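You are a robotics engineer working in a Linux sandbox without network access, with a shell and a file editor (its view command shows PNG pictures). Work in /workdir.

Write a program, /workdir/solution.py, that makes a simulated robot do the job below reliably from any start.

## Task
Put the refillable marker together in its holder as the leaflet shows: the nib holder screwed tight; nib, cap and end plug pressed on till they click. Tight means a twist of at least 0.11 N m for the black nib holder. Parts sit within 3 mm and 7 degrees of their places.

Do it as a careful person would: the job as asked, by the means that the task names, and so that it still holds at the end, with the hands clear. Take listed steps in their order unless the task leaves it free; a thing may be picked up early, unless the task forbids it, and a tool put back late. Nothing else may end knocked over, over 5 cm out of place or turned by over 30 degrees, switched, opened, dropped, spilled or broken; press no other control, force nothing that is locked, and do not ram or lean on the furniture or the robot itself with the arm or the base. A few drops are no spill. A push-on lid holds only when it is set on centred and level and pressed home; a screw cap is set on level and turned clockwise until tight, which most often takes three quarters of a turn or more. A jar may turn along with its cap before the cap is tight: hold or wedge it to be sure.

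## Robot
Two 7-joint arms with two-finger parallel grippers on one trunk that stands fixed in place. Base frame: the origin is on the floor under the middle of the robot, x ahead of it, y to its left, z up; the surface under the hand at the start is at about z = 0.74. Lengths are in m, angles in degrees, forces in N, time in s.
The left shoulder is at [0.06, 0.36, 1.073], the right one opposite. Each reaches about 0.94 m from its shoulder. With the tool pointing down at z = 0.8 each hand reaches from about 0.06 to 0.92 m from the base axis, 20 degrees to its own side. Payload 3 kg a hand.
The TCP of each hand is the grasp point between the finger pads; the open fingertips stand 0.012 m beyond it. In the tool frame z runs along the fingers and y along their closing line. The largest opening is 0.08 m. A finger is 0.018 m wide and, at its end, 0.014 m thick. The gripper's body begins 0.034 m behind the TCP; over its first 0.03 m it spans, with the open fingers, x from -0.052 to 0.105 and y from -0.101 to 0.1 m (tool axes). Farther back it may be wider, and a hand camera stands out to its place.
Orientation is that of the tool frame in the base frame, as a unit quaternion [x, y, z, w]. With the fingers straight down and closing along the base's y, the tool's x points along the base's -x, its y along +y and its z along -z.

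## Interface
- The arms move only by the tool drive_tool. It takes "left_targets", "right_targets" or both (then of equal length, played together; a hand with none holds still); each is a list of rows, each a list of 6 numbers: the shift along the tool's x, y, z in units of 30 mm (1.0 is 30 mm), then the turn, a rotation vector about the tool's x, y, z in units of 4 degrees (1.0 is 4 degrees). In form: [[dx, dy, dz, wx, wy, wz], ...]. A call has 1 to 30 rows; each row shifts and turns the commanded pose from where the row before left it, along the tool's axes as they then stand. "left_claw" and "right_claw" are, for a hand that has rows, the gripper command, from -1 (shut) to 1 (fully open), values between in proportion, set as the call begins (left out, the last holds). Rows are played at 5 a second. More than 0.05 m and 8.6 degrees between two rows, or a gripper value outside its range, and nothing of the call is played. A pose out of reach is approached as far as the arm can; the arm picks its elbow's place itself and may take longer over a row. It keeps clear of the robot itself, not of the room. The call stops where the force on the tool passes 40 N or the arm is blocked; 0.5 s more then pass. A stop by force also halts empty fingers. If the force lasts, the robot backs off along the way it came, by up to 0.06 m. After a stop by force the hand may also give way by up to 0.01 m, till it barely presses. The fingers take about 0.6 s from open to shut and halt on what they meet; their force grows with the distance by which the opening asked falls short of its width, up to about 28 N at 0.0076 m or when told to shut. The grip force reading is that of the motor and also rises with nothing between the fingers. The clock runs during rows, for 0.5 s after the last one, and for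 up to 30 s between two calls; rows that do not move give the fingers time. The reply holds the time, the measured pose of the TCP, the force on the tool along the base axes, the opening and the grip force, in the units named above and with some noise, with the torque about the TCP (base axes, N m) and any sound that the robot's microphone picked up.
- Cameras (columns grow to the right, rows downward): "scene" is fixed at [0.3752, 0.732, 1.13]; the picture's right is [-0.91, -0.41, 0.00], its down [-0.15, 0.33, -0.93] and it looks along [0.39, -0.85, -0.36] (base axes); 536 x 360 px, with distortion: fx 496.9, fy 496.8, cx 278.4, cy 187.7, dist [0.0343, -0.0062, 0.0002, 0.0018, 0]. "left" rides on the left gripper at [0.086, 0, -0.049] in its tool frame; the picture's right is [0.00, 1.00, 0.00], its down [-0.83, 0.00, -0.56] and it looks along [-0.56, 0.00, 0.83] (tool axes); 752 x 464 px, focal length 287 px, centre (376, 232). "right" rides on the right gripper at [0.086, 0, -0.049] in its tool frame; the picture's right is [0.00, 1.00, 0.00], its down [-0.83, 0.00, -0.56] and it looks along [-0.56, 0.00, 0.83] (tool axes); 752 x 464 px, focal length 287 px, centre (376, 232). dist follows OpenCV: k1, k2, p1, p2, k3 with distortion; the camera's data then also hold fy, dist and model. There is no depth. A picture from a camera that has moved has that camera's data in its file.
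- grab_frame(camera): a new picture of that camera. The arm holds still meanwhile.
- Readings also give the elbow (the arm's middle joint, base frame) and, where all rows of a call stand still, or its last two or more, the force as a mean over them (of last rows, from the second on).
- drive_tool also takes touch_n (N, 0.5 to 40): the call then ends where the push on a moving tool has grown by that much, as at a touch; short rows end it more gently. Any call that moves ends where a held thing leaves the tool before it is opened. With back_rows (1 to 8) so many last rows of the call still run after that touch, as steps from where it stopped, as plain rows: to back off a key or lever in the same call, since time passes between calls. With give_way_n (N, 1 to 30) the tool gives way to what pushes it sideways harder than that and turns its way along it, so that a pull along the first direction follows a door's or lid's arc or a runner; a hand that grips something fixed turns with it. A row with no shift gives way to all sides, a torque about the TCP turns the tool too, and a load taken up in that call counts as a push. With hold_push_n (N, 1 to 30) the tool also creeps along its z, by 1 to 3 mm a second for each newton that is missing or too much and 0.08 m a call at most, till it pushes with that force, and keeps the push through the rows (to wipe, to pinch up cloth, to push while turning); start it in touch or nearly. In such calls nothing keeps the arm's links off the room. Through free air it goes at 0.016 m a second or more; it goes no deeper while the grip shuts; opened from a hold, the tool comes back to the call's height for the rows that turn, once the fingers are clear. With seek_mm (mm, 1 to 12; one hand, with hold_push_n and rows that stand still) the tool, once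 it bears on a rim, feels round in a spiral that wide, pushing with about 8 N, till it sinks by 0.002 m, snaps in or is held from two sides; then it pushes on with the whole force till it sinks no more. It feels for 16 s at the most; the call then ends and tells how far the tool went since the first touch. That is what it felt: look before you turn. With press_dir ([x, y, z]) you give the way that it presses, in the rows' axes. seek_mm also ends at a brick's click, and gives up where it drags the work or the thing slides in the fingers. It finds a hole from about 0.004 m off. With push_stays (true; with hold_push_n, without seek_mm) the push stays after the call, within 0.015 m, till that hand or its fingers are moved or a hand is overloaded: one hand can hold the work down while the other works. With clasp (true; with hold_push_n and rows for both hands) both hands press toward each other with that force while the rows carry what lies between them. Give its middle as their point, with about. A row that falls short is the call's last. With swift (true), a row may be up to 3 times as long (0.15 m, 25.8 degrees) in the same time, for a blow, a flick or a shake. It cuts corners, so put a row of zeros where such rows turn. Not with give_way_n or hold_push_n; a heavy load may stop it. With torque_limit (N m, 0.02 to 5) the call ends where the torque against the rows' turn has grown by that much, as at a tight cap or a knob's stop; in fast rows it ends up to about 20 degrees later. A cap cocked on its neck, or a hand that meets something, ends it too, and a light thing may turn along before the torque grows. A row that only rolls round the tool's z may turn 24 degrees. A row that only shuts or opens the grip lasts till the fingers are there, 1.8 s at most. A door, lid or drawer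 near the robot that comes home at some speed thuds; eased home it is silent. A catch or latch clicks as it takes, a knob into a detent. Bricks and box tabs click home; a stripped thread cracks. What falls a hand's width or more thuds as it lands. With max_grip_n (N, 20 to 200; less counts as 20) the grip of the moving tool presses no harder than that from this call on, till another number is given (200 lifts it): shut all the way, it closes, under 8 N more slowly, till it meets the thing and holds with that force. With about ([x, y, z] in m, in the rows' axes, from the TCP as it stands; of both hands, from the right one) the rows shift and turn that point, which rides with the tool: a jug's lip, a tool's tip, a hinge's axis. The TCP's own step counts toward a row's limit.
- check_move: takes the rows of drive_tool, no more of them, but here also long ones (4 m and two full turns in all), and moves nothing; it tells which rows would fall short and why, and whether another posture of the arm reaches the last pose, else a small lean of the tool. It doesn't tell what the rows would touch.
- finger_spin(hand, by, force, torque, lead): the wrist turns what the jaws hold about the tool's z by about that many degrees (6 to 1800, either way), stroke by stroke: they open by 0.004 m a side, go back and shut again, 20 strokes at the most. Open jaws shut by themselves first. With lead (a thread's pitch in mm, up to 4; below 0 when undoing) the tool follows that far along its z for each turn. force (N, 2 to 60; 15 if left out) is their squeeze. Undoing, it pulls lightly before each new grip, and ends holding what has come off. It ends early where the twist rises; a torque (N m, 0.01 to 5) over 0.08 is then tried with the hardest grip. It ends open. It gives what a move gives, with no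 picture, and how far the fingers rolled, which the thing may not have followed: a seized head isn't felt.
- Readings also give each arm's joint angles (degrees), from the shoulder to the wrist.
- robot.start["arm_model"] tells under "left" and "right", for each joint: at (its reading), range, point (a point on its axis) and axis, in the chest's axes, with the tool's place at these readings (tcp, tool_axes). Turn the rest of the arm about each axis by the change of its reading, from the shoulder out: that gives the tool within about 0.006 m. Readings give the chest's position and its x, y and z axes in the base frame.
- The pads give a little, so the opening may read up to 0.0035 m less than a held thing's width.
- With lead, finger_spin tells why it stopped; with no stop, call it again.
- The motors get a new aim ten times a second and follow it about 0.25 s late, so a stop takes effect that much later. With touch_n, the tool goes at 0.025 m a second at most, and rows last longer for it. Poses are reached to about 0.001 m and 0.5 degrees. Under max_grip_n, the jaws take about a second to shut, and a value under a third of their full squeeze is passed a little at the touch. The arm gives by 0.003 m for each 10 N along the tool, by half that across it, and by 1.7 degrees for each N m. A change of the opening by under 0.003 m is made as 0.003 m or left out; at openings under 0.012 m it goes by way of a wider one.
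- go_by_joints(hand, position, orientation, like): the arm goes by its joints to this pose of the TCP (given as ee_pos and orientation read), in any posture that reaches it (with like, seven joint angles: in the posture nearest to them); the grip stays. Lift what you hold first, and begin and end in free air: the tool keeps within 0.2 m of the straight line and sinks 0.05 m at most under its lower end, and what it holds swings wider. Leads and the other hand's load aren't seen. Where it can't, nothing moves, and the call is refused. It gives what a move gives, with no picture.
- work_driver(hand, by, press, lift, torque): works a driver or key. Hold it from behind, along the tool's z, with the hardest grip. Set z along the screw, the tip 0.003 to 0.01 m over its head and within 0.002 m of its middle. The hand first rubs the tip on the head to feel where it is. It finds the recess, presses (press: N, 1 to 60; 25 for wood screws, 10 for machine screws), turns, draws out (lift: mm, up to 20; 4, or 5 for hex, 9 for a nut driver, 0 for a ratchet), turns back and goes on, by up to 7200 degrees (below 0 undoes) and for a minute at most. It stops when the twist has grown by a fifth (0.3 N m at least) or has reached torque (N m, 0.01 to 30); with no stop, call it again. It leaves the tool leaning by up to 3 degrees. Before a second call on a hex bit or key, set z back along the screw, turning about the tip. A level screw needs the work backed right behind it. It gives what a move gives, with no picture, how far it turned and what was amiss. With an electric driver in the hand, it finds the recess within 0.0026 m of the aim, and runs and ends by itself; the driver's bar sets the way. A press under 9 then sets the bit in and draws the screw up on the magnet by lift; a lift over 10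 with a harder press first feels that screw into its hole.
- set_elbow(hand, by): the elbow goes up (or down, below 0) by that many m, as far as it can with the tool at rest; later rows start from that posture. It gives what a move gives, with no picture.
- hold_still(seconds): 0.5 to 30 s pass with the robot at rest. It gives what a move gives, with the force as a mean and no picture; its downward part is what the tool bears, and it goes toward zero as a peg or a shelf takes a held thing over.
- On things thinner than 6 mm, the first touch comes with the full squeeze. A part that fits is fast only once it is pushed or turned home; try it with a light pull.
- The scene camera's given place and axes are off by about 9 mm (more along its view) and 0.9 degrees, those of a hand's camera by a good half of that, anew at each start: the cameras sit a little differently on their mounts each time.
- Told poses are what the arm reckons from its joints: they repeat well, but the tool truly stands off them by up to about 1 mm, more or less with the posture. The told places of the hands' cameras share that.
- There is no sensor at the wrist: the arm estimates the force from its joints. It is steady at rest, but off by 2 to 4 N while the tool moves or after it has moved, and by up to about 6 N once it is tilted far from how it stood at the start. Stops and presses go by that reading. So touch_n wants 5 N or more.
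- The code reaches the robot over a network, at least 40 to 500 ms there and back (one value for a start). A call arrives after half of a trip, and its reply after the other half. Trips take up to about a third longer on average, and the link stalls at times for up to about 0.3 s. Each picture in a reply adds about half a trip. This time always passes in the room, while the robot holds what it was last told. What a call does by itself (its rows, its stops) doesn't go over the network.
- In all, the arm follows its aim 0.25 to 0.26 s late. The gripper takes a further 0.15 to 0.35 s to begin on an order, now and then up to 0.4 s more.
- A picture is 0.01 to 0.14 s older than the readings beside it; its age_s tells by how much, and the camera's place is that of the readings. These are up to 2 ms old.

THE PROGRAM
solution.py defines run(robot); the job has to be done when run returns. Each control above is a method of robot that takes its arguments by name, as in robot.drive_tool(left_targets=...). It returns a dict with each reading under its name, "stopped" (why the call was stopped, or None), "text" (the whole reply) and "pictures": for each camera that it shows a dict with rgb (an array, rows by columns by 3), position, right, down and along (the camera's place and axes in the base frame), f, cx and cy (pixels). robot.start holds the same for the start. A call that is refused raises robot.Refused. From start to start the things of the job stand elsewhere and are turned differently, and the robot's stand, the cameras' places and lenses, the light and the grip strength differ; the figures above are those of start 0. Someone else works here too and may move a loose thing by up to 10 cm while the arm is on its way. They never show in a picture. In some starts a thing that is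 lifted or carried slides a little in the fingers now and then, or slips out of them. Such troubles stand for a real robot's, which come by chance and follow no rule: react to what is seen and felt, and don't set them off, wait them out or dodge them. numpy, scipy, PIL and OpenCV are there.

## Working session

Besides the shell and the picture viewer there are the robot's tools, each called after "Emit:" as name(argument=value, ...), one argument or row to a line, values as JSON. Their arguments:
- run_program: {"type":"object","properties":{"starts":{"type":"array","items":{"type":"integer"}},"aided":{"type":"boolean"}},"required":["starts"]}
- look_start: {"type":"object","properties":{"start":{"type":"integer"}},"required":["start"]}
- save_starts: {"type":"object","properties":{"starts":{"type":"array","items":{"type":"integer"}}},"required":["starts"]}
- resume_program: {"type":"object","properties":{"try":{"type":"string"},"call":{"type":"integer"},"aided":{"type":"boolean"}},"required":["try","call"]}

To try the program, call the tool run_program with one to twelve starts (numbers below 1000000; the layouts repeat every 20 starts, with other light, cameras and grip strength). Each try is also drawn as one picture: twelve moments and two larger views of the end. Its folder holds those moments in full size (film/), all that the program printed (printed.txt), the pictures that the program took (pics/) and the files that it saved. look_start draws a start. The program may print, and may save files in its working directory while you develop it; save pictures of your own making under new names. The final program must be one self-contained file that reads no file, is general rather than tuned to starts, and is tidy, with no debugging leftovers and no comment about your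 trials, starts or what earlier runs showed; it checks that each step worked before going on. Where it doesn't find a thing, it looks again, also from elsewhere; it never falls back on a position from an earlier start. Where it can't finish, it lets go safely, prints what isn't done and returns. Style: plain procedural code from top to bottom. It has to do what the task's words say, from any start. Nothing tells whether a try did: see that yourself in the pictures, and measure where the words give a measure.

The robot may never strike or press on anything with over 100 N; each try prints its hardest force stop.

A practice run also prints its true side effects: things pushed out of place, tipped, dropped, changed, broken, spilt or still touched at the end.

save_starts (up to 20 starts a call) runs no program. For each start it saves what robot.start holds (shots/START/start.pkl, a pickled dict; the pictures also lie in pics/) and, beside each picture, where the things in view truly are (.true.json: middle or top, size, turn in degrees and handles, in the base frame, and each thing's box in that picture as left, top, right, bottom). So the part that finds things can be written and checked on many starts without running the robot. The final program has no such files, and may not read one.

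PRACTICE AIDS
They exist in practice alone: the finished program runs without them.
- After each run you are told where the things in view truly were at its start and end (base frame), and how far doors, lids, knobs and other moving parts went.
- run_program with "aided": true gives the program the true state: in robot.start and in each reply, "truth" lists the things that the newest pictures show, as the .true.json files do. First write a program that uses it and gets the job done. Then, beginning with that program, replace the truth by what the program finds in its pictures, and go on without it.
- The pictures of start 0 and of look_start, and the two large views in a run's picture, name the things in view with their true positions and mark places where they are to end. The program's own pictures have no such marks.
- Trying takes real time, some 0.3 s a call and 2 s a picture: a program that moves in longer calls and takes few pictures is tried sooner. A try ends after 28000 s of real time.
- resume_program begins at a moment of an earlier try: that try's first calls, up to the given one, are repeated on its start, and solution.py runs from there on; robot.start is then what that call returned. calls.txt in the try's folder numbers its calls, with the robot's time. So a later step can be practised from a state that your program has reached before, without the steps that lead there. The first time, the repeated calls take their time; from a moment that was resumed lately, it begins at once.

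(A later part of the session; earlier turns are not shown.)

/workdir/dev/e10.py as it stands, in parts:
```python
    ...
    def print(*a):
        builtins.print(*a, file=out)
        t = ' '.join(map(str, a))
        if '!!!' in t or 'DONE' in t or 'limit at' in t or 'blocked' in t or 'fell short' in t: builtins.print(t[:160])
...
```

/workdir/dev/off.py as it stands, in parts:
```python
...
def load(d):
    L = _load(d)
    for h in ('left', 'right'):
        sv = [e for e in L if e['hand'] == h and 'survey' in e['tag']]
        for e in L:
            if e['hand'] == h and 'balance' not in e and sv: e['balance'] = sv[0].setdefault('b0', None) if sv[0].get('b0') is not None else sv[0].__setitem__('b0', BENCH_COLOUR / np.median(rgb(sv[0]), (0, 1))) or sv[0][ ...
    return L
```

```bash
cd /workdir && ls -t runs | head -25; ls dev src
```

```text
048_start432
048_start437
048_start431
048_start434
048_start435
048_start439
048_start430
048_start433
048_start436
048_start438
047_start421
047_start428
047_start420
047_start424
047_start423
047_start427
047_start426
047_start425
047_start422
047_start429
046_start367
046_start416
046_start206
046_start302
045_start416
dev:
base.py
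build.sh
cal.py
cal1.py
cal2.py
cal3.py
cal4.py
clean_v1.py
clean_v2.py
clean_v3.py
clean_v4.py
clean_v5.py
col.py
cut.py
data.py
dump.py
e1.py
e10.py
e11.py
e2.py
e3.py
e4.py
e5.py
e6.py
e7.py
e8.py
e9.py
ed.py
fall.py
fing.py
fing2.py
fing3.py
ft.py
ft2.py
ft3.py
fv.py
ik.py
ik2.py
lib10.py
mont.py
mounts.pkl
mounts2.pkl
nh.py
o.png
off.py
p1.py
p2.py
p3.py
p4.py
p5.py
p6.py
parts.py
pv.py
rp.py
shape.py
sl.py
src_v2
src_v3
src_v4
src_v5
t1.py
t10.py
t11.py
t12.py
t12b.py
t13.py
t14.py
t15.py
t16.py
t17.py
t2.py
t3.py
t4.py
t5.py
t6.py
t7.py
t8.py
t9.py
tail.py
trace.py
tw.py
vis.py
x1.py
x20.py
x21.py
x22.py
x23.py
x24.py
x25.py
x26.py

src:
a_head.py
b_see.py
c_move.py
d_job.py
```

```bash
cd /workdir && ls runs/048_start439 runs/048_start439/film | head -60; cat runs/048_start439/printed.txt; grep -n -i "torque" runs/048_start439/calls.txt | cut -c1-260; wc -l runs/048_start439/calls.txt; ls runs | grep -E "start(19|39|59|79|99|119|139|219|239|319|339|419|359|379|399)$"
```

```text
runs/048_start439:
calls.txt
film
film.png
pics
printed.txt
solution.py

runs/048_start439/film:
00_0s.png
01_26s.png
02_51s.png
03_76s.png
04_101s.png
05_127s.png
06_173s.png
07_216s.png
08_272s.png
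09_339s.png
10_425s.png
11_515s.png
The marker is put together.
348 runs/048_start439/calls.txt
016_start219
039_start379
040_start419
```

```bash
cd /workdir && cat dev/build.sh; cat dev/trace.py; cat dev/tw.py
```

```text
#!/bin/sh
cd /workdir
if [ "$1" = clean ]; then cat src/[a-e]_*.py | grep -v '# DEBUG' > solution.py; else cat src/[a-e]_*.py $1 dev/tail.py > solution.py; fi
python3 -m pyflakes solution.py 2>/dev/null; python3 -c "import ast;ast.parse(open('solution.py').read())"; wc -l solution.py
import sys,pickle,numpy as np
for d in sys.argv[1:]:
    L=pickle.load(open(d+'/log.pkl','rb'))
    K={}
    print('##',d)
    for e in L:
        for t in e['truth'] or []:
            n=t['name']
            if 'tray' in n or 'steel' in n or 'leaflet' in n:
                v=t['centre']+[t['yaw'],t['tilt']]
                if n in K and (np.abs(np.subtract(K[n][:3],v[:3])).max()>0.0015 or abs(K[n][3]-v[3])>1.5 or v[4]!=K[n][4]): print(e['tag'],n,K[n],'->',v); K[n]=v
                K.setdefault(n,v)
import sys,re
for d in sys.argv[1:]:
    T=open(d+'/full.txt').read(); out=[]
    for seg in T.split('> screw_tight')[1:]:
        seg=seg[:seg.find('> let_go')]; prev=None; closed=False
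        for l in seg.split('\n'):
            m=re.search(r'\] \[\S+, \S+, (\S+)\] F.* op (\S+) (\S+)',l)
            if not m: continue
            y,op=float(m.group(1)),float(m.group(2)); g=m.group(3)
            if op<0.025 and closed: out.append('%d%s'%(round(prev-y),'!' if 'STOP' in l else '')); G=g
            closed=op<0.025; prev=y
        out.append('|')
    if out: print(d[-4:], 'grip', G, ' '.join(out), sum(int(x.strip('!')) for x in out if x!='|'))
```

```bash
cd /workdir && sed -n 150,270p runs/048_start439/calls.txt | cut -c1-220
```

```text
150 203.4 s drive_tool
151 204.3 s drive_tool
152 205.2 s drive_tool
153 206.2 s drive_tool
154 207.7 s drive_tool
155 209.2 s drive_tool
156 209.4 s grab_frame
157 211.4 s drive_tool
158 213.7 s drive_tool
159 214.0 s grab_frame
160 216.1 s drive_tool
161 216.3 s grab_frame
162 218.3 s drive_tool
163 219.2 s drive_tool
164 220.1 s drive_tool
165 221.1 s drive_tool
166 223.0 s drive_tool
167 223.9 s drive_tool
168 224.8 s drive_tool
169 225.8 s drive_tool
170 226.7 s drive_tool
171 227.7 s drive_tool
172 229.0 s drive_tool
173 229.2 s grab_frame
174 231.5 s drive_tool
175 231.8 s grab_frame
176 235.3 s drive_tool
177 236.3 s drive_tool
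178 238.8 s drive_tool
179 242.5 s drive_tool
180 243.7 s drive_tool
181 247.4 s drive_tool
182 249.1 s drive_tool
183 252.9 s drive_tool
184 254.2 s drive_tool
185 257.9 s drive_tool
186 259.4 s drive_tool
187 263.2 s drive_tool
188 264.6 s drive_tool
189 268.3 s drive_tool
190 269.2 s drive_tool
191 270.2 s drive_tool
192 271.7 s drive_tool
193 275.4 s drive_tool
194 276.8 s drive_tool
195 280.5 s drive_tool
196 281.4 s drive_tool
197 282.9 s drive_tool
198 286.8 s drive_tool
199 288.1 s drive_tool
200 291.9 s drive_tool
201 292.8 s drive_tool
202 293.7 s drive_tool
203 294.6 s drive_tool
204 295.6 s drive_tool
205 296.5 s drive_tool
206 297.4 s drive_tool
207 299.0 s drive_tool
208 302.7 s drive_tool
209 304.0 s drive_tool
210 307.8 s drive_tool
211 308.7 s drive_tool
212 309.6 s drive_tool
213 310.6 s drive_tool
214 311.5 s drive_tool
215 313.0 s drive_tool
216 316.7 s drive_tool
217 317.9 s drive_tool
218 321.6 s drive_tool
219 322.5 s drive_tool
220 324.3 s drive_tool
221 328.0 s drive_tool
222 329.3 s drive_tool
223 333.1 s drive_tool
224 334.0 s drive_tool
225 334.9 s drive_tool
226 335.9 s drive_tool
227 336.8 s drive_tool
228 337.7 s drive_tool
229 338.6 s drive_tool
230 340.4 s drive_tool
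231 344.2 s drive_tool
232 345.5 s drive_tool
233 349.3 s drive_tool
234 351.0 s drive_tool
235 354.8 s drive_tool
236 356.0 s drive_tool
237 359.7 s drive_tool
238 361.4 s drive_tool
239 365.1 s drive_tool
240 366.3 s drive_tool
241 370.0 s drive_tool
242 370.9 s drive_tool
243 372.7 s drive_tool
244 376.4 s drive_tool
245 377.5 s drive_tool
246 381.3 s drive_tool
247 382.2 s drive_tool
248 383.1 s drive_tool
249 384.1 s drive_tool
250 385.0 s drive_tool
251 386.3 s drive_tool
252 387.5 s drive_tool
253 388.4 s drive_tool
254 389.8 s drive_tool
255 390.0 s grab_frame
256 392.3 s drive_tool
257 392.5 s grab_frame
258 394.6 s drive_tool
259 395.5 s drive_tool
260 398.9 s drive_tool
261 400.4 s drive_tool
262 400.6 s grab_frame
263 404.1 s drive_tool
264 404.3 s grab_frame
265 405.4 s drive_tool
266 406.3 s drive_tool
267 407.2 s drive_tool
268 408.8 s drive_tool
269 410.3 s drive_tool
270 410.5 s grab_frame
```

```bash
cd /workdir && cat dev/tail.py; sed -n 150,260p runs/040_start419/calls.txt | cut -c1-160 | head -5; ls runs/040_start419 runs/039_start379
```

```text
# ---- debug tail
import pickle, time, traceback, functools
_LOG, _OUT, _STACK, _T = [], [], [], {}
def _say(*a): _OUT.append('  ' * len(_STACK) + ' '.join(str(x) for x in a))
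def _fmt(x):
    if isinstance(x, dict): return x.get('name', '?')
    if isinstance(x, SimpleNamespace): return getattr(x, 'name', 'v')[0]
    if isinstance(x, np.ndarray) and x.shape == (6,): return '%s %s' % ((x[:3] * 1000).round(1).tolist(), np.degrees(x[3:]).round(1).tolist())
    if isinstance(x, np.ndarray) and x.ndim == 1: return str((x * 1000).round(1).tolist())
    if isinstance(x, (float, np.floating)): return '%.4f' % x
    if isinstance(x, tuple): return '(' + ', '.join(_fmt(y) for y in x) + ')'
    if isinstance(x, (list, np.ndarray)): return '..'
    return str(x)
def _wrap(name):
    f = globals()[name]
    @functools.wraps(f)
    def g(*a, **k):
        _say('>', name, *[_fmt(x) for x in a]); _STACK.append(name); _T[name] = _T.get(name, 0) + 1
        try: r = f(*a, **k)
        finally: _STACK.pop()
        if name == 'choose_grip': _T['clear'] = min(_T.get('clear', 99), round(1000 * float(a[0].clear), 1))
        if name == 'check_grip' and a[0].held is not None:
            h = a[0]; sl = -(h.axes @ h.held[1])[2] - h.part['grip'] - 0.009 * np.sin(h.lean)
            if abs(sl) > 0.0025: _T.setdefault('slid', {})[h.part['name']] = round(1000 * float(sl))
        if r is not None or name in ('spot', 'standing_proud', 'locate_along'):
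            v = a[0] if hasattr(a[0], 'image') else getattr(a[0], 'view', None) if isinstance(a[0], SimpleNamespace) else None
            extra = ''
            if name == 'spot': extra = sorted([(float(x), float(y)) for x, y, _ in getattr(v, 'merits', [])], key=lambda m: -m[0] * m[1])[:2]; v.merits = []
            if name == 'locate_along': extra = [(float(x), y) for x, y in v.fits[:1] + sorted(v.fits[1:])[::-1][:2]]
            _say('<', name, _fmt(r), extra)
        if name == 'locate_fallen':
            shown = []
            for m in sorted(a[0][-1].fallen)[::-1]:
                if len(shown) < 3 and all(np.abs(np.subtract(m[2], o[2])).max() > 5 for o in shown): shown.append(m); _say('   ', m)
        return r
    globals()[name] = g
for _n in 'calibrate survey fit_part pick_up line_up lower_in screw_tight standing_proud press_with_fingertips set_down seek look_closely lift_fallen hand_over stand_up locate_fallen go_home let_go leave_in_marker press spot locate_along choose_grip fit_mount check_grip settle'.split() + globals().get('_MORE', []):
    if _n in globals(): _wrap(_n)
_look = look
def look(hand):
    _look(hand); _LOG[-1].update(told=hand.told_mount, mount=hand.mount, level=hand.level, balance=hand.balance, held=hand.held, seen=dict(hand.seen), part=(hand.part or {}).get('name'))
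class _Proxy:
    def __init__(s, robot): s.r = robot; s.start = robot.start; s.Refused = robot.Refused; s.last = robot.start; s.n = 0; s.prev = {}
    def truth(s, r):
        out = ''
        _T['elbow'] = max(_T.get('elbow', 0), *[round(abs(r.get(h + '_elbow', [0, 0])[1]), 2) for h in ('left', 'right')])
        for t in r.get('truth', []):
            if 'tray' in t['name'] or 'leaflet' in t['name']: continue
            k = (*t['centre'][:2], t['foot_top_z'][0], t['tilt'])
            if 'nib holder' in t['name'] and 'screw_tight' in _STACK: out += ' nhyaw %d' % t['yaw']
            if t['name'] in s.prev and np.abs(np.subtract(k, s.prev[t['name']])).max() > 0.0005: out += ' {%s %d %d %d t%d}' % (t['name'].replace('nib holder', 'NH').split()[-1], *[round(1000 * x) for x in k[:3]], k[3])
            s.prev[t['name']] = k
        return out
    def drive_tool(s, **k):
        r = s.last = s.r.drive_tool(**k); s.n += 1; h = 'left' if 'left_targets' in k else 'right'
        e = np.round(Rotation.from_matrix(Rotation.from_quat(r[h + '_orientation']).as_matrix() @ DOWN.T).as_euler('xyz', degrees=True), 1)
        _say(s.n, 't%.0f' % r['time_s'], h[0], np.round(np.array(r[h + '_ee_pos']) * 1000, 1).tolist(), e.tolist(), 'F', r[h + '_force'], 'Mz', r[h + '_moment'][2], 'op', r[h + '_opening'], r[h + '_gripper_force'],
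             ('STOP ' + r['stopped'].replace('the force on the tool changed by as much as was asked', 'TOUCH')[:90].split(';')[0]) if r['stopped'] else '', r.get('heard') or '', s.truth(r))
        return r
    def grab_frame(s, camera):
        r = s.r.grab_frame(camera=camera); s.n += 1
        P = dict(r['pictures'][camera]); P['png'] = cv2.imencode('.png', P.pop('rgb'))[1]
        _LOG.append(dict(tag='%d:%s' % (s.n, '/'.join(_STACK)), n=s.n, hand=camera, pic=P, truth=r.get('truth', []), last={k: v for k, v in s.last.items() if k not in ('pictures', 'truth', 'arm_model')}))
        _say(s.n, 'picture', s.truth(r))
        return r
    def __getattr__(s, name):
        def call(**k):
            r = s.last = getattr(s.r, name)(**k); s.n += 1; h = k.get('hand', 'left'); _say(s.n, name, h, np.round(np.array(r[h + '_ee_pos']) * 1000, 1).tolist(), r[h + '_joint angles'], 'op', r[h + '_opening'], r.get('stopped'), s.truth(r)); return r
        return call
_run = run
def run(robot):
    try: _run(_Proxy(robot))
    except Exception: print(traceback.format_exc()[-600:])
    finally:
        print({k: v for k, v in _T.items() if k in ('pick_up', 'choose_grip', 'lower_in', 'press_with_fingertips', 'fit_mount', 'check_grip', 'slid', 'standing_proud', 'elbow', 'seek', 'stand_up', 'clear') and v != dict(pick_up=7, choose_grip=7, lower_in=7, fit_mount=2, check_grip=21, standing_proud=16).get(k)})
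        open('full.txt', 'w').write('\n'.join(_OUT) + '\n'); pickle.dump(_LOG, open('log.pkl', 'wb'))
150 188.6 s drive_tool
151 190.8 s drive_tool
152 191.7 s drive_tool
153 191.8 s grab_frame
154 193.4 s drive_tool
runs/039_start379:
calls.txt
film
film.png
full.txt
log.pkl
pics
printed.txt
solution.py

runs/040_start419:
calls.txt
film
film.png
pics
printed.txt
solution.py
```

```bash
cd /workdir && cat > /tmp/yaws.py <<'E'
import json,glob,sys,numpy as np
for d in sys.argv[1:]:
    print('##',d)
    for f in sorted(glob.glob(d+'/pics/*right*.json')):
        j=json.load(open(f))
        if 'position' not in j: print(f,list(j)); continue
        r=np.array(j['right'])
        print(f.split('/')[-1], np.round(j['position'],3), 'yaw %.1f'%np.degrees(np.arctan2(-r[0],r[1]) if r[1]>0 else np.arctan2(r[0],-r[1])))
E
python3 /tmp/yaws.py runs/048_start439 runs/040_start419 | head -90; ls runs/048_start439/pics | head
```

```text
## runs/048_start439
000_right.json [ 0.463 -0.23   1.105] yaw 0.1
004_right.json [ 0.515 -0.121  1.078] yaw 0.1
007_right.json [ 0.515 -0.121  1.079] yaw 0.1
009_right.json [ 0.521 -0.009  1.   ] yaw 37.1
012_right.json [ 0.579 -0.053  0.932] yaw 82.0
014_right.json [0.501 0.054 0.932] yaw -8.1
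017_right.json [ 0.513 -0.018  0.928] yaw 37.3
157_right.json [ 0.515 -0.12   1.078] yaw 0.2
162_right.json [ 0.604 -0.163  0.885] yaw 10.0
167_right.json [ 0.565 -0.183  0.886] yaw 10.0
173_right.json [ 0.579 -0.26   0.885] yaw 59.9
175_right.json [ 0.58  -0.259  0.827] yaw 60.0
184_right.json [ 0.58  -0.26   0.866] yaw 60.0
187_right.json [ 0.524 -0.01   0.987] yaw 37.5
190_right.json [ 0.524 -0.009  0.971] yaw 37.0
203_right.json [ 0.524 -0.011  0.941] yaw 37.1
205_right.json [ 0.524 -0.01   0.981] yaw 37.1
294_right.json [ 0.586 -0.043  0.935] yaw 85.7
296_right.json [ 0.586 -0.044  0.975] yaw 85.7
301_right.json [ 0.522 -0.147  0.884] yaw 0.1
304_right.json [ 0.521 -0.146  0.824] yaw -0.3
310_right.json [ 0.52  -0.147  0.864] yaw 0.2
314_right.json [ 0.524 -0.008  0.999] yaw 36.9
316_right.json [ 0.526 -0.01   0.982] yaw 37.4
328_right.json [ 0.523 -0.011  0.958] yaw 37.1
330_right.json [ 0.523 -0.01   0.998] yaw 37.1
335_right.json [ 0.602 -0.239  0.9  ] yaw 10.0
337_right.json [ 0.6   -0.238  0.839] yaw 10.0
340_right.json [ 0.6   -0.238  0.879] yaw 10.0
344_right.json [ 0.524 -0.01   1.038] yaw 37.3
346_right.json [ 0.525 -0.01   1.02 ] yaw 37.3
356_right.json [ 0.524 -0.01   0.964] yaw 36.8
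358_right.json [ 0.524 -0.01   1.004] yaw 36.8
364_right.json [ 0.522 -0.239  0.877] yaw 10.1
366_right.json [ 0.521 -0.237  0.815] yaw 10.1
370_right.json [ 0.52  -0.237  0.856] yaw 10.0
373_right.json [ 0.525 -0.008  1.024] yaw 36.8
375_right.json [ 0.524 -0.009  1.008] yaw 37.2
389_right.json [ 0.524 -0.009  0.995] yaw 37.2
391_right.json [ 0.524 -0.01   1.033] yaw 37.2
## runs/040_start419
000_right.json [ 0.539 -0.3    1.047] yaw -0.1
005_right.json [ 0.514 -0.119  1.079] yaw -0.1
007_right.json [ 0.513 -0.12   1.08 ] yaw 0.5
009_right.json [ 0.523 -0.009  0.999] yaw 37.2
012_right.json [ 0.579 -0.05   0.932] yaw 81.7
014_right.json [0.499 0.057 0.933] yaw -7.6
017_right.json [ 0.512 -0.017  0.928] yaw 37.3
163_right.json [ 0.513 -0.118  1.079] yaw 0.1
168_right.json [ 0.598 -0.162  0.885] yaw 9.7
170_right.json [ 0.599 -0.162  0.825] yaw 10.2
176_right.json [ 0.6   -0.16   0.866] yaw 9.8
180_right.json [ 0.523 -0.008  0.987] yaw 37.4
182_right.json [ 0.522 -0.008  0.971] yaw 37.4
198_right.json [ 0.522 -0.009  0.942] yaw 37.4
200_right.json [ 0.522 -0.01   0.979] yaw 37.4
279_right.json [ 0.585 -0.042  0.937] yaw 86.1
281_right.json [ 0.585 -0.043  0.976] yaw 86.1
287_right.json [ 0.516 -0.145  0.884] yaw 0.1
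289_right.json [ 0.517 -0.146  0.823] yaw 0.1
294_right.json [ 0.518 -0.145  0.863] yaw 0.1
297_right.json [ 0.523 -0.007  0.999] yaw 36.8
300_right.json [ 0.522 -0.008  0.982] yaw 37.3
314_right.json [ 0.522 -0.01   0.958] yaw 37.3
316_right.json [ 0.522 -0.01   0.997] yaw 37.3
322_right.json [ 0.596 -0.238  0.9  ] yaw 9.8
324_right.json [ 0.598 -0.238  0.839] yaw 10.1
329_right.json [ 0.599 -0.237  0.881] yaw 10.2
333_right.json [ 0.522 -0.009  1.038] yaw 37.1
335_right.json [ 0.522 -0.009  1.02 ] yaw 37.1
346_right.json [ 0.521 -0.009  0.964] yaw 37.1
348_right.json [ 0.521 -0.01   1.004] yaw 37.3
353_right.json [ 0.516 -0.238  0.876] yaw 9.9
355_right.json [ 0.519 -0.236  0.817] yaw 9.9
359_right.json [ 0.518 -0.236  0.857] yaw 9.9
362_right.json [ 0.522 -0.009  1.024] yaw 37.2
364_right.json [ 0.522 -0.009  1.008] yaw 37.1
374_right.json [ 0.522 -0.01   0.996] yaw 37.1
376_right.json [ 0.522 -0.009  1.034] yaw 37.1
000_left.json
000_left.png
000_right.json
000_right.png
000_scene.json
000_scene.png
004_right.json
004_right.png
007_right.json
007_right.png
```

```bash
cd /workdir && grep -n "fit_part r nib holder" -A 60 runs/039_start379/full.txt | cut -c1-200 | head -80; python3 dev/tw.py runs/039_start379
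```

```text
373:> fit_part r nib holder ..
374-  > pick_up r nib holder ..
375-    180 t294 r [599.8, -120.3, 1029.4] [-0.2, 0.3, -0.1] F [-0.5, 0.7, -1.3] Mz 0.1 op 0.052 0.2   
376-    > choose_grip r nib holder ..
377-    < choose_grip (0.1745, 0.0000) 
378-    181 t296 r [684.2, -146.2, 922.7] [0.2, -0.1, 10.3] F [-0.3, 0.1, -0.5] Mz 0.11 op 0.052 0.1   
379-    182 t297 r [683.3, -147.0, 837.3] [0.1, -0.0, 9.6] F [-0.1, 0.3, 0.9] Mz -0.09 op 0.052 0.1   
380-    183 picture 
381-    > spot r nib holder
382-    < spot [684.1, -146.5, 745.8] [-0.0, -0.2, -0.0] [(0.91, 0.94), (0.57, 0.94)]
383-    184 t302 r [684.6, -147.0, 775.6] [-0.2, -0.1, 10.1] F [1.1, 1.6, 1.2] Mz 0.01 op 0.052 0.2   
384-    185 picture 
385-    > settle r [684.1, -146.8, 776.8] ..
386-      186 t304 r [684.5, -147.3, 777.0] [-0.2, -0.1, 10.1] F [1.0, 1.3, 0.0] Mz -0.02 op 0.052 0.0   
387-      187 t305 r [684.2, -146.4, 776.7] [0.2, 0.1, 10.1] F [1.9, -0.2, -0.5] Mz -0.14 op 0.052 0.1   
388-    188 t306 r [684.2, -146.4, 776.7] [0.2, 0.1, 10.1] F [1.9, -0.2, -0.5] Mz -0.12 op 0.0174 24.8   
389-    189 t307 r [683.7, -146.5, 796.1] [0.2, 0.1, 10.1] F [1.4, -0.4, -1.9] Mz 0.0 op 0.0174 24.7    {NH 684 -146 764 t0}
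390-    190 t309 r [683.7, -147.4, 814.1] [0.2, 0.1, 10.1] F [0.2, 0.5, -1.6] Mz 0.01 op 0.0244 0.0    {NH 684 -146 745 t0}
391-    191 t310 r [683.9, -147.2, 833.9] [0.2, 0.1, 10.1] F [0.6, 0.9, -1.6] Mz 0.04 op 0.0244 0.1   
392-    192 t312 r [684.1, -147.0, 834.2] [0.2, 0.1, 10.1] F [0.8, 0.9, -1.2] Mz 0.03 op 0.0 17.5   
393-  193 t314 r [684.1, -147.0, 834.2] [0.2, 0.1, 10.1] F [0.7, 0.8, -1.2] Mz 0.04 op 0.0521 0.0   
394-  > pick_up r nib holder ..
395-    194 t315 r [684.1, -147.0, 834.2] [0.2, 0.1, 10.1] F [0.7, 0.8, -1.2] Mz 0.03 op 0.0521 0.1   
396-    > seek r nib holder ..
397-      195 t316 r [684.0, -147.0, 922.6] [0.2, -0.0, 10.1] F [-0.1, 1.6, -2.3] Mz -0.01 op 0.0521 0.0   
398-      196 t318 r [600.4, -119.4, 1029.8] [0.1, 0.1, -0.2] F [0.2, 0.6, -1.0] Mz -0.07 op 0.0521 0.0   
399-      197 picture 
400-      > spot r nib holder
401-      < spot [683.7, -146.7, 745.8] [-0.0, -0.1, 0.0] [(0.79, 0.95), (0.78, 0.95)]
402-    < seek nib holder 
403-    > choose_grip r nib holder ..
404-    < choose_grip (0.1745, 0.0000) 
405-    198 t321 r [684.1, -146.9, 923.4] [-0.2, 0.1, 10.1] F [-1.1, 0.6, 1.7] Mz -0.04 op 0.0521 0.1   
406-    199 t323 r [683.0, -146.4, 836.1] [-0.2, 0.1, 10.0] F [-0.9, -0.9, 0.4] Mz -0.03 op 0.0521 0.1   
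407-    200 picture 
408-    > spot r nib holder
409-    < spot [683.9, -146.2, 745.8] [-0.0, -0.2, -0.0] [(0.89, 0.92), (0.89, 0.92)]
410-    201 t327 r [684.4, -145.9, 777.4] [0.2, 0.2, 10.0] F [0.0, 1.2, 1.8] Mz 0.14 op 0.0521 0.1   
411-    202 picture 
412-    > settle r [684.0, -146.2, 776.8] ..
413-      203 t329 r [684.2, -146.2, 777.3] [-0.0, -0.5, 10.1] F [-0.8, 0.9, 1.1] Mz -0.05 op 0.0521 0.1   
414-    204 t331 r [684.2, -146.3, 777.2] [-0.0, -0.5, 10.0] F [-0.8, 1.0, 1.2] Mz -0.05 op 0.0174 24.7   
415-    205 t333 r [683.8, -146.3, 817.1] [-0.0, -0.3, 10.0] F [0.9, 0.8, -2.2] Mz -0.02 op 0.0174 24.8    {NH 684 -146 785 t0}
416-    > check_grip r
417-      206 picture 
418-      > locate_along v nib holder [683.8, -146.0, 785.8] [0.0, 0.0, 10.0] -0.0210 0.0080
419-      < locate_along [683.7, -146.2, 785.6] [-0.0, -0.0, 10.0] [(0.82, 0), (0.83, -0.3), (0.82, -0.3)]
420-  > line_up r .. [-1.5, 0.0]
421-    207 t335 r [683.6, -147.3, 939.9] [-0.0, -0.3, 10.0] F [-0.6, 0.3, -2.4] Mz -0.03 op 0.0174 25.1    {NH 684 -147 908 t0}
422-    208 t338 r [589.1, 43.0, 939.2] [-0.0, -0.1, 37.2] F [-0.3, -0.7, 0.5] Mz 0.05 op 0.0174 24.6    {NH 589 43 907 t0}
423-    209 t339 r [589.2, 42.9, 939.1] [-0.0, -0.1, 37.2] F [-0.3, -0.8, 0.3] Mz 0.04 op 0.0174 25.3   
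424-    > check_grip r
425-      210 picture 
426-      > locate_along v nib holder [588.9, 42.9, 907.7] [-0.3, 0.5, 37.2] -0.0210 0.0080
427-      < locate_along [588.9, 42.9, 907.5] [-0.3, 0.5, 37.2] [(0.78, 0), (0.79, -0.2), (0.79, -0.2)]
428-    > spot r holder
429-    < spot [590.4, 42.7, 740.8] [0.0, 0.0, 140.2] [(0.88, 0.79), (0.49, 0.79)]
430-    211 t342 r [589.9, 41.8, 923.0] [-0.0, -0.1, 37.2] F [-0.2, 0.0, 0.3] Mz 0.0 op 0.0174 24.9    {NH 590 42 891 t0}
431-    > check_grip r
432-      212 picture 
433-      > locate_along v nib holder [589.5, 41.8, 891.2] [-0.6, 0.9, 37.2] -0.0210 0.0080
t379 grip 25.2 100 100 100 100 100 101 100 99 100 100 100 100 6! 0 0 0 0 0 0 0 -38 0 0 0! 0 0 0 0 0 0 0 0 0 0 -27 0 0 1 0! 0! 0 0 0 0 0 0 0 0 0 0 0 0 -27 0 0 0 0 0 0 0 0 0 0 0 | 1115
```

```bash
cd /workdir && cat runs/048_start435/printed.txt; grep -v "drive_tool$" runs/048_start435/calls.txt | cut -c1-200 | tr '\n' ';' ; echo; python3 - <<'E'
import json,glob,numpy as np
for f in sorted(glob.glob('runs/048_start435/pics/*.json')):
    j=json.load(open(f))
    if 'scene' in f: continue
    print(f.split('/')[-1][:-5], np.round(j['position'],3), end='; ')
E
echo; cat dev/rp.py
```

```text
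The marker is put together.
4 4.7 s grab_frame;6 5.7 s grab_frame;8 8.7 s grab_frame;10 11.4 s grab_frame;12 15.4 s grab_frame;14 18.2 s grab_frame;19 26.9 s grab_frame;21 27.9 s grab_frame;23 30.7 s grab_frame;25 33.6 s grab_frame;27 37.6 s grab_frame;29 40.4 s grab_frame;31 43.0 s grab_frame;33 44.0 s grab_frame;35 46.7 s grab_frame;37 49.5 s grab_frame;39 53.4 s grab_frame;41 56.1 s grab_frame;43 58.8 s grab_frame;47 64.7 s grab_frame;49 68.0 s grab_frame;54 73.0 s grab_frame;58 78.4 s grab_frame;60 80.1 s grab_frame;62 82.0 s grab_frame;71 91.2 s grab_frame;73 93.0 s grab_frame;77 97.1 s grab_frame;79 100.5 s grab_frame;83 104.4 s grab_frame;86 108.1 s grab_frame;88 109.5 s grab_frame;119 140.7 s grab_frame;121 142.6 s grab_frame;126 148.1 s grab_frame;128 151.4 s grab_frame;132 154.9 s grab_frame;136 159.1 s grab_frame;138 160.6 s grab_frame;146 169.2 s grab_frame;148 170.6 s grab_frame;159 181.6 s grab_frame;161 183.6 s grab_frame;165 191.3 s grab_frame;169 198.0 s grab_frame;171 201.4 s grab_frame;175 205.4 s grab_frame;178 209.2 s grab_frame;180 211.0 s grab_frame;190 221.1 s grab_frame;192 223.1 s grab_frame;262 360.8 s grab_frame;264 362.7 s grab_frame;269 369.4 s grab_frame;271 372.7 s grab_frame;275 376.4 s grab_frame;279 380.9 s grab_frame;281 382.5 s grab_frame;291 392.3 s grab_frame;293 394.3 s grab_frame;298 400.7 s grab_frame;300 403.9 s grab_frame;304 407.9 s grab_frame;307 412.4 s grab_frame;309 414.1 s grab_frame;322 427.7 s grab_frame;324 430.3 s grab_frame;329 436.9 s grab_frame;331 440.3 s grab_frame;335 443.8 s grab_frame;339 448.9 s grab_frame;341 450.5 s grab_frame;355 463.0 s grab_frame;357 464.9 s grab_frame;
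000_left [0.386 0.204 1.045]; 000_right [ 0.375 -0.233  1.107]; 004_right [ 0.515 -0.12   1.08 ]; 007_right [ 0.514 -0.121  1.078]; 009_right [ 0.629 -0.003  0.999]; 012_right [ 0.678 -0.052  0.932]; 014_right [0.609 0.058 0.931]; 017_right [ 0.616 -0.014  0.928]; 023_left [0.514 0.119 1.079]; 025_left [0.514 0.12  1.077]; 028_left [0.625 0.076 0.999]; 030_left [0.612 0.008 0.931]; 033_left [0.673 0.126 0.931]; 035_left [0.611 0.083 0.926]; 038_left [0.514 0.12  1.079]; 040_left [0.514 0.119 1.078]; 042_left [0.626 0.076 0.999]; 045_left [0.612 0.008 0.931]; 047_left [0.671 0.128 0.931]; 050_left [0.612 0.082 0.928]; 052_left [0.513 0.12  1.078]; 057_left [0.653 0.292 0.935]; 060_left [0.652 0.288 0.874]; 066_left [0.652 0.286 0.915]; 071_left [0.616 0.06  0.942]; 073_left [0.615 0.06  0.945]; 075_left [0.616 0.06  0.928]; 086_left [0.616 0.06  0.895]; 088_left [0.616 0.059 0.932]; 093_left [0.644 0.188 0.964]; 095_left [0.643 0.185 0.904]; 100_left [0.644 0.187 0.944]; 103_left [0.622 0.077 1.05 ]; 106_left [0.623 0.078 1.034]; 141_left [0.621 0.078 0.932]; 143_left [0.62  0.078 0.967]; 149_left [0.563 0.224 0.869]; 151_left [0.564 0.225 0.808]; 156_left [0.565 0.224 0.848]; 160_left [0.622 0.077 0.966]; 163_left [0.623 0.077 0.949]; 172_left [0.621 0.076 0.966]; 174_left [0.621 0.077 0.949]; 186_left [0.62  0.077 0.906]; 188_left [0.62  0.077 0.943]; 193_right [ 0.514 -0.12   1.078]; 197_right [ 0.643 -0.148  0.885]; 200_right [ 0.645 -0.148  0.824]; 204_right [ 0.646 -0.148  0.866]; 207_right [ 0.627 -0.007  0.986]; 209_right [ 0.627 -0.006  0.969]; 220_right [ 0.628 -0.008  0.941]; 222_right [ 0.628 -0.007  0.979]; 301_right [ 0.686 -0.047  0.936]; 303_right [ 0.686 -0.047  0.976]; 309_right [ 0.561 -0.132  0.883]; 311_right [ 0.563 -0.132  0.822]; 315_right [ 0.563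 -0.133  0.864]; 319_right [ 0.626 -0.007  0.999]; 321_right [ 0.626 -0.008  0.981]; 332_right [ 0.624 -0.008  0.959]; 334_right [ 0.624 -0.008  0.997]; 339_right [ 0.644 -0.225  0.899]; 341_right [ 0.644 -0.224  0.839]; 345_right [ 0.645 -0.223  0.879]; 349_right [ 0.626 -0.008  1.035]; 351_right [ 0.626 -0.006  1.018]; 364_right [ 0.625 -0.005  0.966]; 366_right [ 0.624 -0.006  1.005]; 372_right [ 0.563 -0.224  0.875]; 374_right [ 0.563 -0.224  0.816]; 378_right [ 0.564 -0.222  0.855]; 382_right [ 0.627 -0.008  1.024]; 384_right [ 0.626 -0.007  1.006]; 399_right [ 0.627 -0.008  0.993]; 401_right [ 0.627 -0.008  1.03 ]; 
import sys,re
# prints the pick_up sections that needed more than one approach
for d in sys.argv[1:]:
    T=open(d+'/full.txt').read()
    for seg in T.split('> pick_up')[1:]:
        seg=seg[:seg.find('> line_up')]
        if seg.count('> choose_grip')>1:
            print('==',d[-4:],seg.split('\n')[0])
            for l in seg.split('\n')[1:]:
                if re.search(r'settle|> spot|locate|check_grip|> choose',l) or l.startswith('      '): continue
                print(re.sub(r' F \[.*Mz \S+','',l)[:170])
```

View /workdir/runs/048_start435/film.png

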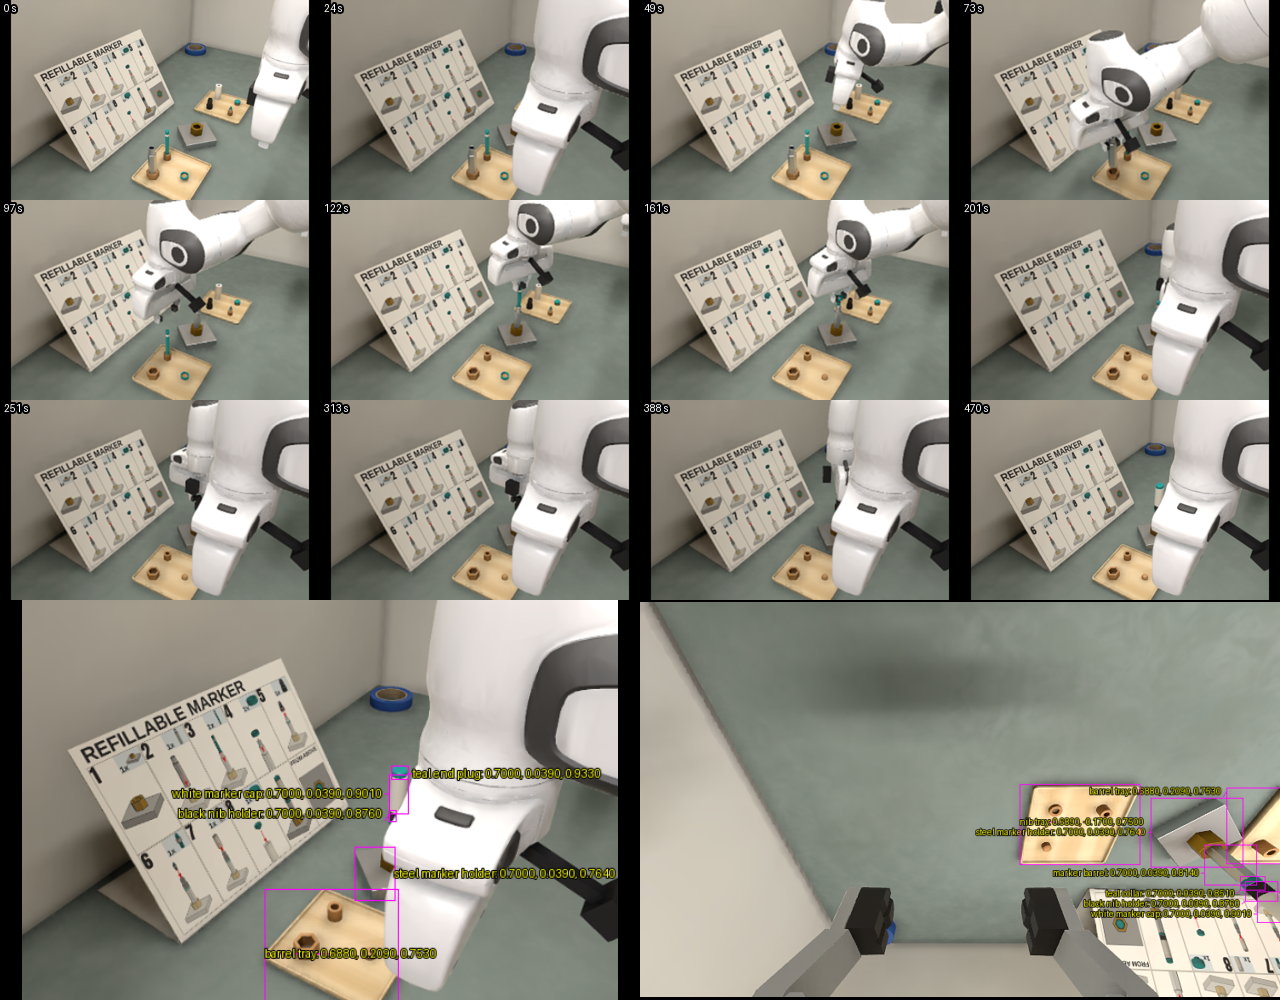

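```bash
cd /workdir && dev/build.sh
```

```text
1234 solution.py
```

Emit:
run_program(
  starts=[435],
  aided=true,
)

```text
start 435: the program ran to its end; ended at 455 s after 354 calls; force stops 0; side effects: none; picture: runs/049_start435/film.png
truly, at the start (base frame, m): steel marker holder middle [0.699, 0.039, 0.764], turned -134.0 degrees; marker barrel middle [0.729, 0.248, 0.797], turned -90.0 degrees; teal ink cartridge middle [0.729, 0.172, 0.799], turned -90.0 degrees; teal collar middle [0.651, 0.21, 0.754], turned -90.0 degrees; black nib holder middle [0.729, -0.132, 0.766], turned -90.0 degrees; felt nib middle [0.649, -0.132, 0.764], turned -90.0 degrees; white marker cap middle [0.729, -0.208, 0.775], turned -90.0 degrees; teal end plug middle [0.649, -0.208, 0.754], turned -90.0 degrees; barrel tray middle [0.689, 0.21, 0.753], turned -90.0 degrees; nib tray middle [0.689, -0.17, 0.75], turned -90.0 degrees
truly, at the end (base frame, m): steel marker holder middle [0.699, 0.039, 0.764], turned -134.0 degrees; marker barrel middle [0.699, 0.039, 0.814], turned -76.0 degrees; teal ink cartridge middle [0.7, 0.039, 0.828], turned -108.0 degrees; teal collar middle [0.7, 0.039, 0.851], turned -110.0 degrees; black nib holder middle [0.699, 0.039, 0.876], turned -74.0 degrees; felt nib middle [0.699, 0.039, 0.9], turned -31.0 degrees; white marker cap middle [0.699, 0.039, 0.901], turned -67.0 degrees; teal end plug middle [0.699, 0.039, 0.933], turned -68.0 degrees; barrel tray middle [0.689, 0.21, 0.753], turned -90.0 degrees; nib tray middle [0.689, -0.17, 0.75], turned -90.0 degrees
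The marker is put together.
{'elbow': 0.37, 'clear': 5.0, 'slid': {'barrel': 20}}
```

```bash
cd /workdir && cat > solution.py <<'E'
def run(robot):
    s = robot.start
    print({k: s.get(k) for k in ('time_s', 'stopped', 'left_ee_pos', 'left_force', 'left_opening', 'right_ee_pos', 'right_force', 'right_opening', 'heard')})
E
sed -n 136,160p runs/048_start435/calls.txt | tr '\n' ';'; echo; sed -n 279,356p runs/048_start435/calls.txt | tr '\n' ';'
```

```text
136 159.1 s grab_frame;137 160.5 s drive_tool;138 160.6 s grab_frame;139 161.8 s drive_tool;140 163.8 s drive_tool;141 164.8 s drive_tool;142 165.8 s drive_tool;143 166.7 s drive_tool;144 168.3 s drive_tool;145 169.1 s drive_tool;146 169.2 s grab_frame;147 170.5 s drive_tool;148 170.6 s grab_frame;149 173.4 s drive_tool;150 174.2 s drive_tool;151 175.0 s drive_tool;152 175.8 s drive_tool;153 176.6 s drive_tool;154 177.4 s drive_tool;155 178.2 s drive_tool;156 178.9 s drive_tool;157 179.7 s drive_tool;158 181.5 s drive_tool;159 181.6 s grab_frame;160 183.6 s drive_tool;
279 380.9 s grab_frame;280 382.3 s drive_tool;281 382.5 s grab_frame;282 384.5 s drive_tool;283 385.3 s drive_tool;284 386.1 s drive_tool;285 386.9 s drive_tool;286 387.7 s drive_tool;287 388.5 s drive_tool;288 389.3 s drive_tool;289 390.1 s drive_tool;290 392.2 s drive_tool;291 392.3 s grab_frame;292 394.2 s drive_tool;293 394.3 s grab_frame;294 396.1 s drive_tool;295 396.9 s drive_tool;296 399.3 s drive_tool;297 400.7 s drive_tool;298 400.7 s grab_frame;299 403.8 s drive_tool;300 403.9 s grab_frame;301 404.8 s drive_tool;302 406.5 s drive_tool;303 407.9 s drive_tool;304 407.9 s grab_frame;305 410.0 s drive_tool;306 412.3 s drive_tool;307 412.4 s grab_frame;308 414.1 s drive_tool;309 414.1 s grab_frame;310 416.1 s drive_tool;311 416.8 s drive_tool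;312 417.6 s drive_tool;313 420.6 s drive_tool;314 421.4 s drive_tool;315 422.2 s drive_tool;316 422.9 s drive_tool;317 423.8 s drive_tool;318 424.5 s drive_tool;319 425.3 s drive_tool;320 426.1 s drive_tool;321 427.6 s drive_tool;322 427.7 s grab_frame;323 430.2 s drive_tool;324 430.3 s grab_frame;325 432.0 s drive_tool;326 432.8 s drive_tool;327 435.2 s drive_tool;328 436.8 s drive_tool;329 436.9 s grab_frame;330 440.2 s drive_tool;331 440.3 s grab_frame;332 441.1 s drive_tool;333 442.3 s drive_tool;334 443.7 s drive_tool;335 443.8 s grab_frame;336 445.6 s drive_tool;337 448.0 s drive_tool;338 448.8 s drive_tool;339 448.9 s grab_frame;340 450.5 s drive_tool;341 450.5 s grab_frame;342 452.1 s drive_tool;343 452.9 s drive_tool;344 453.7 s drive_tool;345 454.5 s drive_tool;346 455.6 s drive_tool;347 456.4 s drive_tool;348 457.3 s drive_tool;349 458.1 s drive_tool;350 458.9 s drive_tool;351 459.7 s drive_tool;352 460.5 s drive_tool;353 461.3 s drive_tool;354 462.9 s drive_tool;355 463.0 s grab_frame;356 464.8 s drive_tool;
```

Emit:
resume_program(
  try="048_start435",
  call=160,
  aided=true,
)

```text
start 435: the program ran to its end; ended at 184 s after 0 calls; force stops 0; side effects: none; picture: runs/050_start435/film.png
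truly, at the start (base frame, m): steel marker holder middle [0.699, 0.039, 0.764], turned -134.0 degrees; marker barrel middle [0.729, 0.248, 0.797], turned -90.0 degrees; teal ink cartridge middle [0.729, 0.172, 0.799], turned -90.0 degrees; teal collar middle [0.651, 0.21, 0.754], turned -90.0 degrees; black nib holder middle [0.729, -0.132, 0.766], turned -90.0 degrees; felt nib middle [0.649, -0.132, 0.764], turned -90.0 degrees; white marker cap middle [0.729, -0.208, 0.775], turned -90.0 degrees; teal end plug middle [0.649, -0.208, 0.754], turned -90.0 degrees; barrel tray middle [0.689, 0.21, 0.753], turned -90.0 degrees; nib tray middle [0.689, -0.17, 0.75], turned -90.0 degrees
truly, at the end (base frame, m): steel marker holder middle [0.699, 0.039, 0.764], turned -134.0 degrees; marker barrel middle [0.7, 0.039, 0.815], turned -74.0 degrees; teal ink cartridge middle [0.699, 0.038, 0.828], turned -107.0 degrees; teal collar middle [0.699, 0.039, 0.851], turned -105.0 degrees; black nib holder middle [0.729, -0.132, 0.766], turned -90.0 degrees; felt nib middle [0.649, -0.132, 0.764], turned -90.0 degrees; white marker cap middle [0.729, -0.208, 0.775], turned -90.0 degrees; teal end plug middle [0.649, -0.208, 0.754], turned -90.0 degrees; barrel tray middle [0.688, 0.209, 0.753], turned -90.0 degrees; nib tray middle [0.689, -0.17, 0.75], turned -90.0 degrees; marker leaflet middle [0.968, 0.11, 0.873], turned -94.0 degrees
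{'time_s': 183.6, 'stopped': None, 'left_ee_pos': [0.6963, 0.0389, 0.8946], 'left_force': [0.8, -0.3, -1.2], 'left_opening': 0.0524, 'right_ee_pos': [0.5001, -0.3598, 1.0196], 'right_force': [-1.8, -0.3, 0.1], 'right_opening': 0.08, 'heard': None}
```

Emit:
resume_program(
  try="048_start435",
  call=313,
  aided=true,
)

```text
start 435: the program ran to its end; ended at 421 s after 0 calls; force stops 0; side effects: pen cap is still touched; picture: runs/051_start435/film.png
truly, at the start (base frame, m): steel marker holder middle [0.699, 0.039, 0.764], turned -134.0 degrees; marker barrel middle [0.729, 0.248, 0.797], turned -90.0 degrees; teal ink cartridge middle [0.729, 0.172, 0.799], turned -90.0 degrees; teal collar middle [0.651, 0.21, 0.754], turned -90.0 degrees; black nib holder middle [0.729, -0.132, 0.766], turned -90.0 degrees; felt nib middle [0.649, -0.132, 0.764], turned -90.0 degrees; white marker cap middle [0.729, -0.208, 0.775], turned -90.0 degrees; teal end plug middle [0.649, -0.208, 0.754], turned -90.0 degrees; barrel tray middle [0.689, 0.21, 0.753], turned -90.0 degrees; nib tray middle [0.689, -0.17, 0.75], turned -90.0 degrees
truly, at the end (base frame, m): steel marker holder middle [0.699, 0.039, 0.764], turned -134.0 degrees; marker barrel middle [0.699, 0.039, 0.815], turned -75.0 degrees; teal ink cartridge middle [0.699, 0.039, 0.828], turned -108.0 degrees; teal collar middle [0.699, 0.04, 0.851], turned -108.0 degrees; black nib holder middle [0.699, 0.04, 0.876], turned -78.0 degrees; felt nib middle [0.699, 0.04, 0.9], turned -58.0 degrees; white marker cap middle [0.699, 0.039, 0.903], turned -68.0 degrees; teal end plug middle [0.649, -0.208, 0.754], turned -90.0 degrees; barrel tray middle [0.688, 0.209,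 0.753], turned -90.0 degrees; nib tray middle [0.69, -0.169, 0.75], turned -90.0 degrees; marker leaflet middle [0.968, 0.11, 0.873], turned -94.0 degrees
{'time_s': 420.6, 'stopped': None, 'left_ee_pos': [0.5007, 0.3601, 1.0197], 'left_force': [0.9, -0.6, -0.3], 'left_opening': 0.0524, 'right_ee_pos': [0.6994, 0.0388, 0.9175], 'right_force': [-1.3, -1.3, 0.2], 'right_opening': 0.0232, 'heard': None}
```

Emit:
resume_program(
  try="048_start435",
  call=352,
  aided=true,
)

```text
start 435: the program ran to its end; ended at 460 s after 0 calls; force stops 1, the hardest at 40 N; side effects: pen plug is still touched; picture: runs/052_start435/film.png
truly, at the start (base frame, m): steel marker holder middle [0.699, 0.039, 0.764], turned -134.0 degrees; marker barrel middle [0.729, 0.248, 0.797], turned -90.0 degrees; teal ink cartridge middle [0.729, 0.172, 0.799], turned -90.0 degrees; teal collar middle [0.651, 0.21, 0.754], turned -90.0 degrees; black nib holder middle [0.729, -0.132, 0.766], turned -90.0 degrees; felt nib middle [0.649, -0.132, 0.764], turned -90.0 degrees; white marker cap middle [0.729, -0.208, 0.775], turned -90.0 degrees; teal end plug middle [0.649, -0.208, 0.754], turned -90.0 degrees; barrel tray middle [0.689, 0.21, 0.753], turned -90.0 degrees; nib tray middle [0.689, -0.17, 0.75], turned -90.0 degrees
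truly, at the end (base frame, m): steel marker holder middle [0.7, 0.039, 0.764], turned -135.0 degrees; marker barrel middle [0.7, 0.039, 0.814], turned -75.0 degrees; teal collar middle [0.7, 0.039, 0.851], turned -108.0 degrees; black nib holder middle [0.701, 0.039, 0.876], turned -78.0 degrees; felt nib middle [0.701, 0.039, 0.9], turned -58.0 degrees; white marker cap middle [0.701, 0.039, 0.901], turned -68.0 degrees; teal end plug middle [0.701, 0.039, 0.933], turned -69.0 degrees; barrel tray middle [0.688, 0.209, 0.753], turned -90.0 degrees; nib tray middle [0.689, -0.17, 0.75], turned -90.0 degrees; marker leaflet middle [0.968, 0.11, 0.873], turned -94.0 degrees
{'time_s': 460.3, 'stopped': None, 'left_ee_pos': [0.5003, 0.3599, 1.0199], 'left_force': [-0.9, -0.3, -1.1], 'left_opening': 0.0524, 'right_ee_pos': [0.7005, 0.0388, 0.9469], 'right_force': [-3.9, -0.3, 16.3], 'right_opening': 0.0208, 'heard': None}
```

Emit:
resume_program(
  try="048_start435",
  call=319,
  aided=true,
)

```text
start 435: the program ran to its end; ended at 425 s after 0 calls; force stops 0; side effects: pen cap is still touched; picture: runs/053_start435/film.png
truly, at the start (base frame, m): steel marker holder middle [0.699, 0.039, 0.764], turned -134.0 degrees; marker barrel middle [0.729, 0.248, 0.797], turned -90.0 degrees; teal ink cartridge middle [0.729, 0.172, 0.799], turned -90.0 degrees; teal collar middle [0.651, 0.21, 0.754], turned -90.0 degrees; black nib holder middle [0.729, -0.132, 0.766], turned -90.0 degrees; felt nib middle [0.649, -0.132, 0.764], turned -90.0 degrees; white marker cap middle [0.729, -0.208, 0.775], turned -90.0 degrees; teal end plug middle [0.649, -0.208, 0.754], turned -90.0 degrees; barrel tray middle [0.689, 0.21, 0.753],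 turned -90.0 degrees; nib tray middle [0.689, -0.17, 0.75], turned -90.0 degrees
truly, at the end (base frame, m): steel marker holder middle [0.699, 0.039, 0.764], turned -134.0 degrees; marker barrel middle [0.699, 0.039, 0.814], turned -75.0 degrees; teal collar middle [0.699, 0.038, 0.851], turned -108.0 degrees; black nib holder middle [0.699, 0.038, 0.876], turned -78.0 degrees; felt nib middle [0.699, 0.038, 0.9], turned -58.0 degrees; white marker cap middle [0.699, 0.038, 0.901], turned -68.0 degrees; barrel tray middle [0.688, 0.209, 0.753], turned -90.0 degrees; nib tray middle [0.69, -0.169, 0.75], turned -90.0 degrees; marker leaflet middle [0.968, 0.11, 0.873], turned -94.0 degrees
{'time_s': 425.3, 'stopped': None, 'left_ee_pos': [0.5003, 0.36, 1.0199], 'left_force': [1.1, -0.5, -0.2], 'left_opening': 0.0524, 'right_ee_pos': [0.6993, 0.0378, 0.9153], 'right_force': [-1.5, -2.3, 15.3], 'right_opening': 0.0232, 'heard': 'snap'}
```

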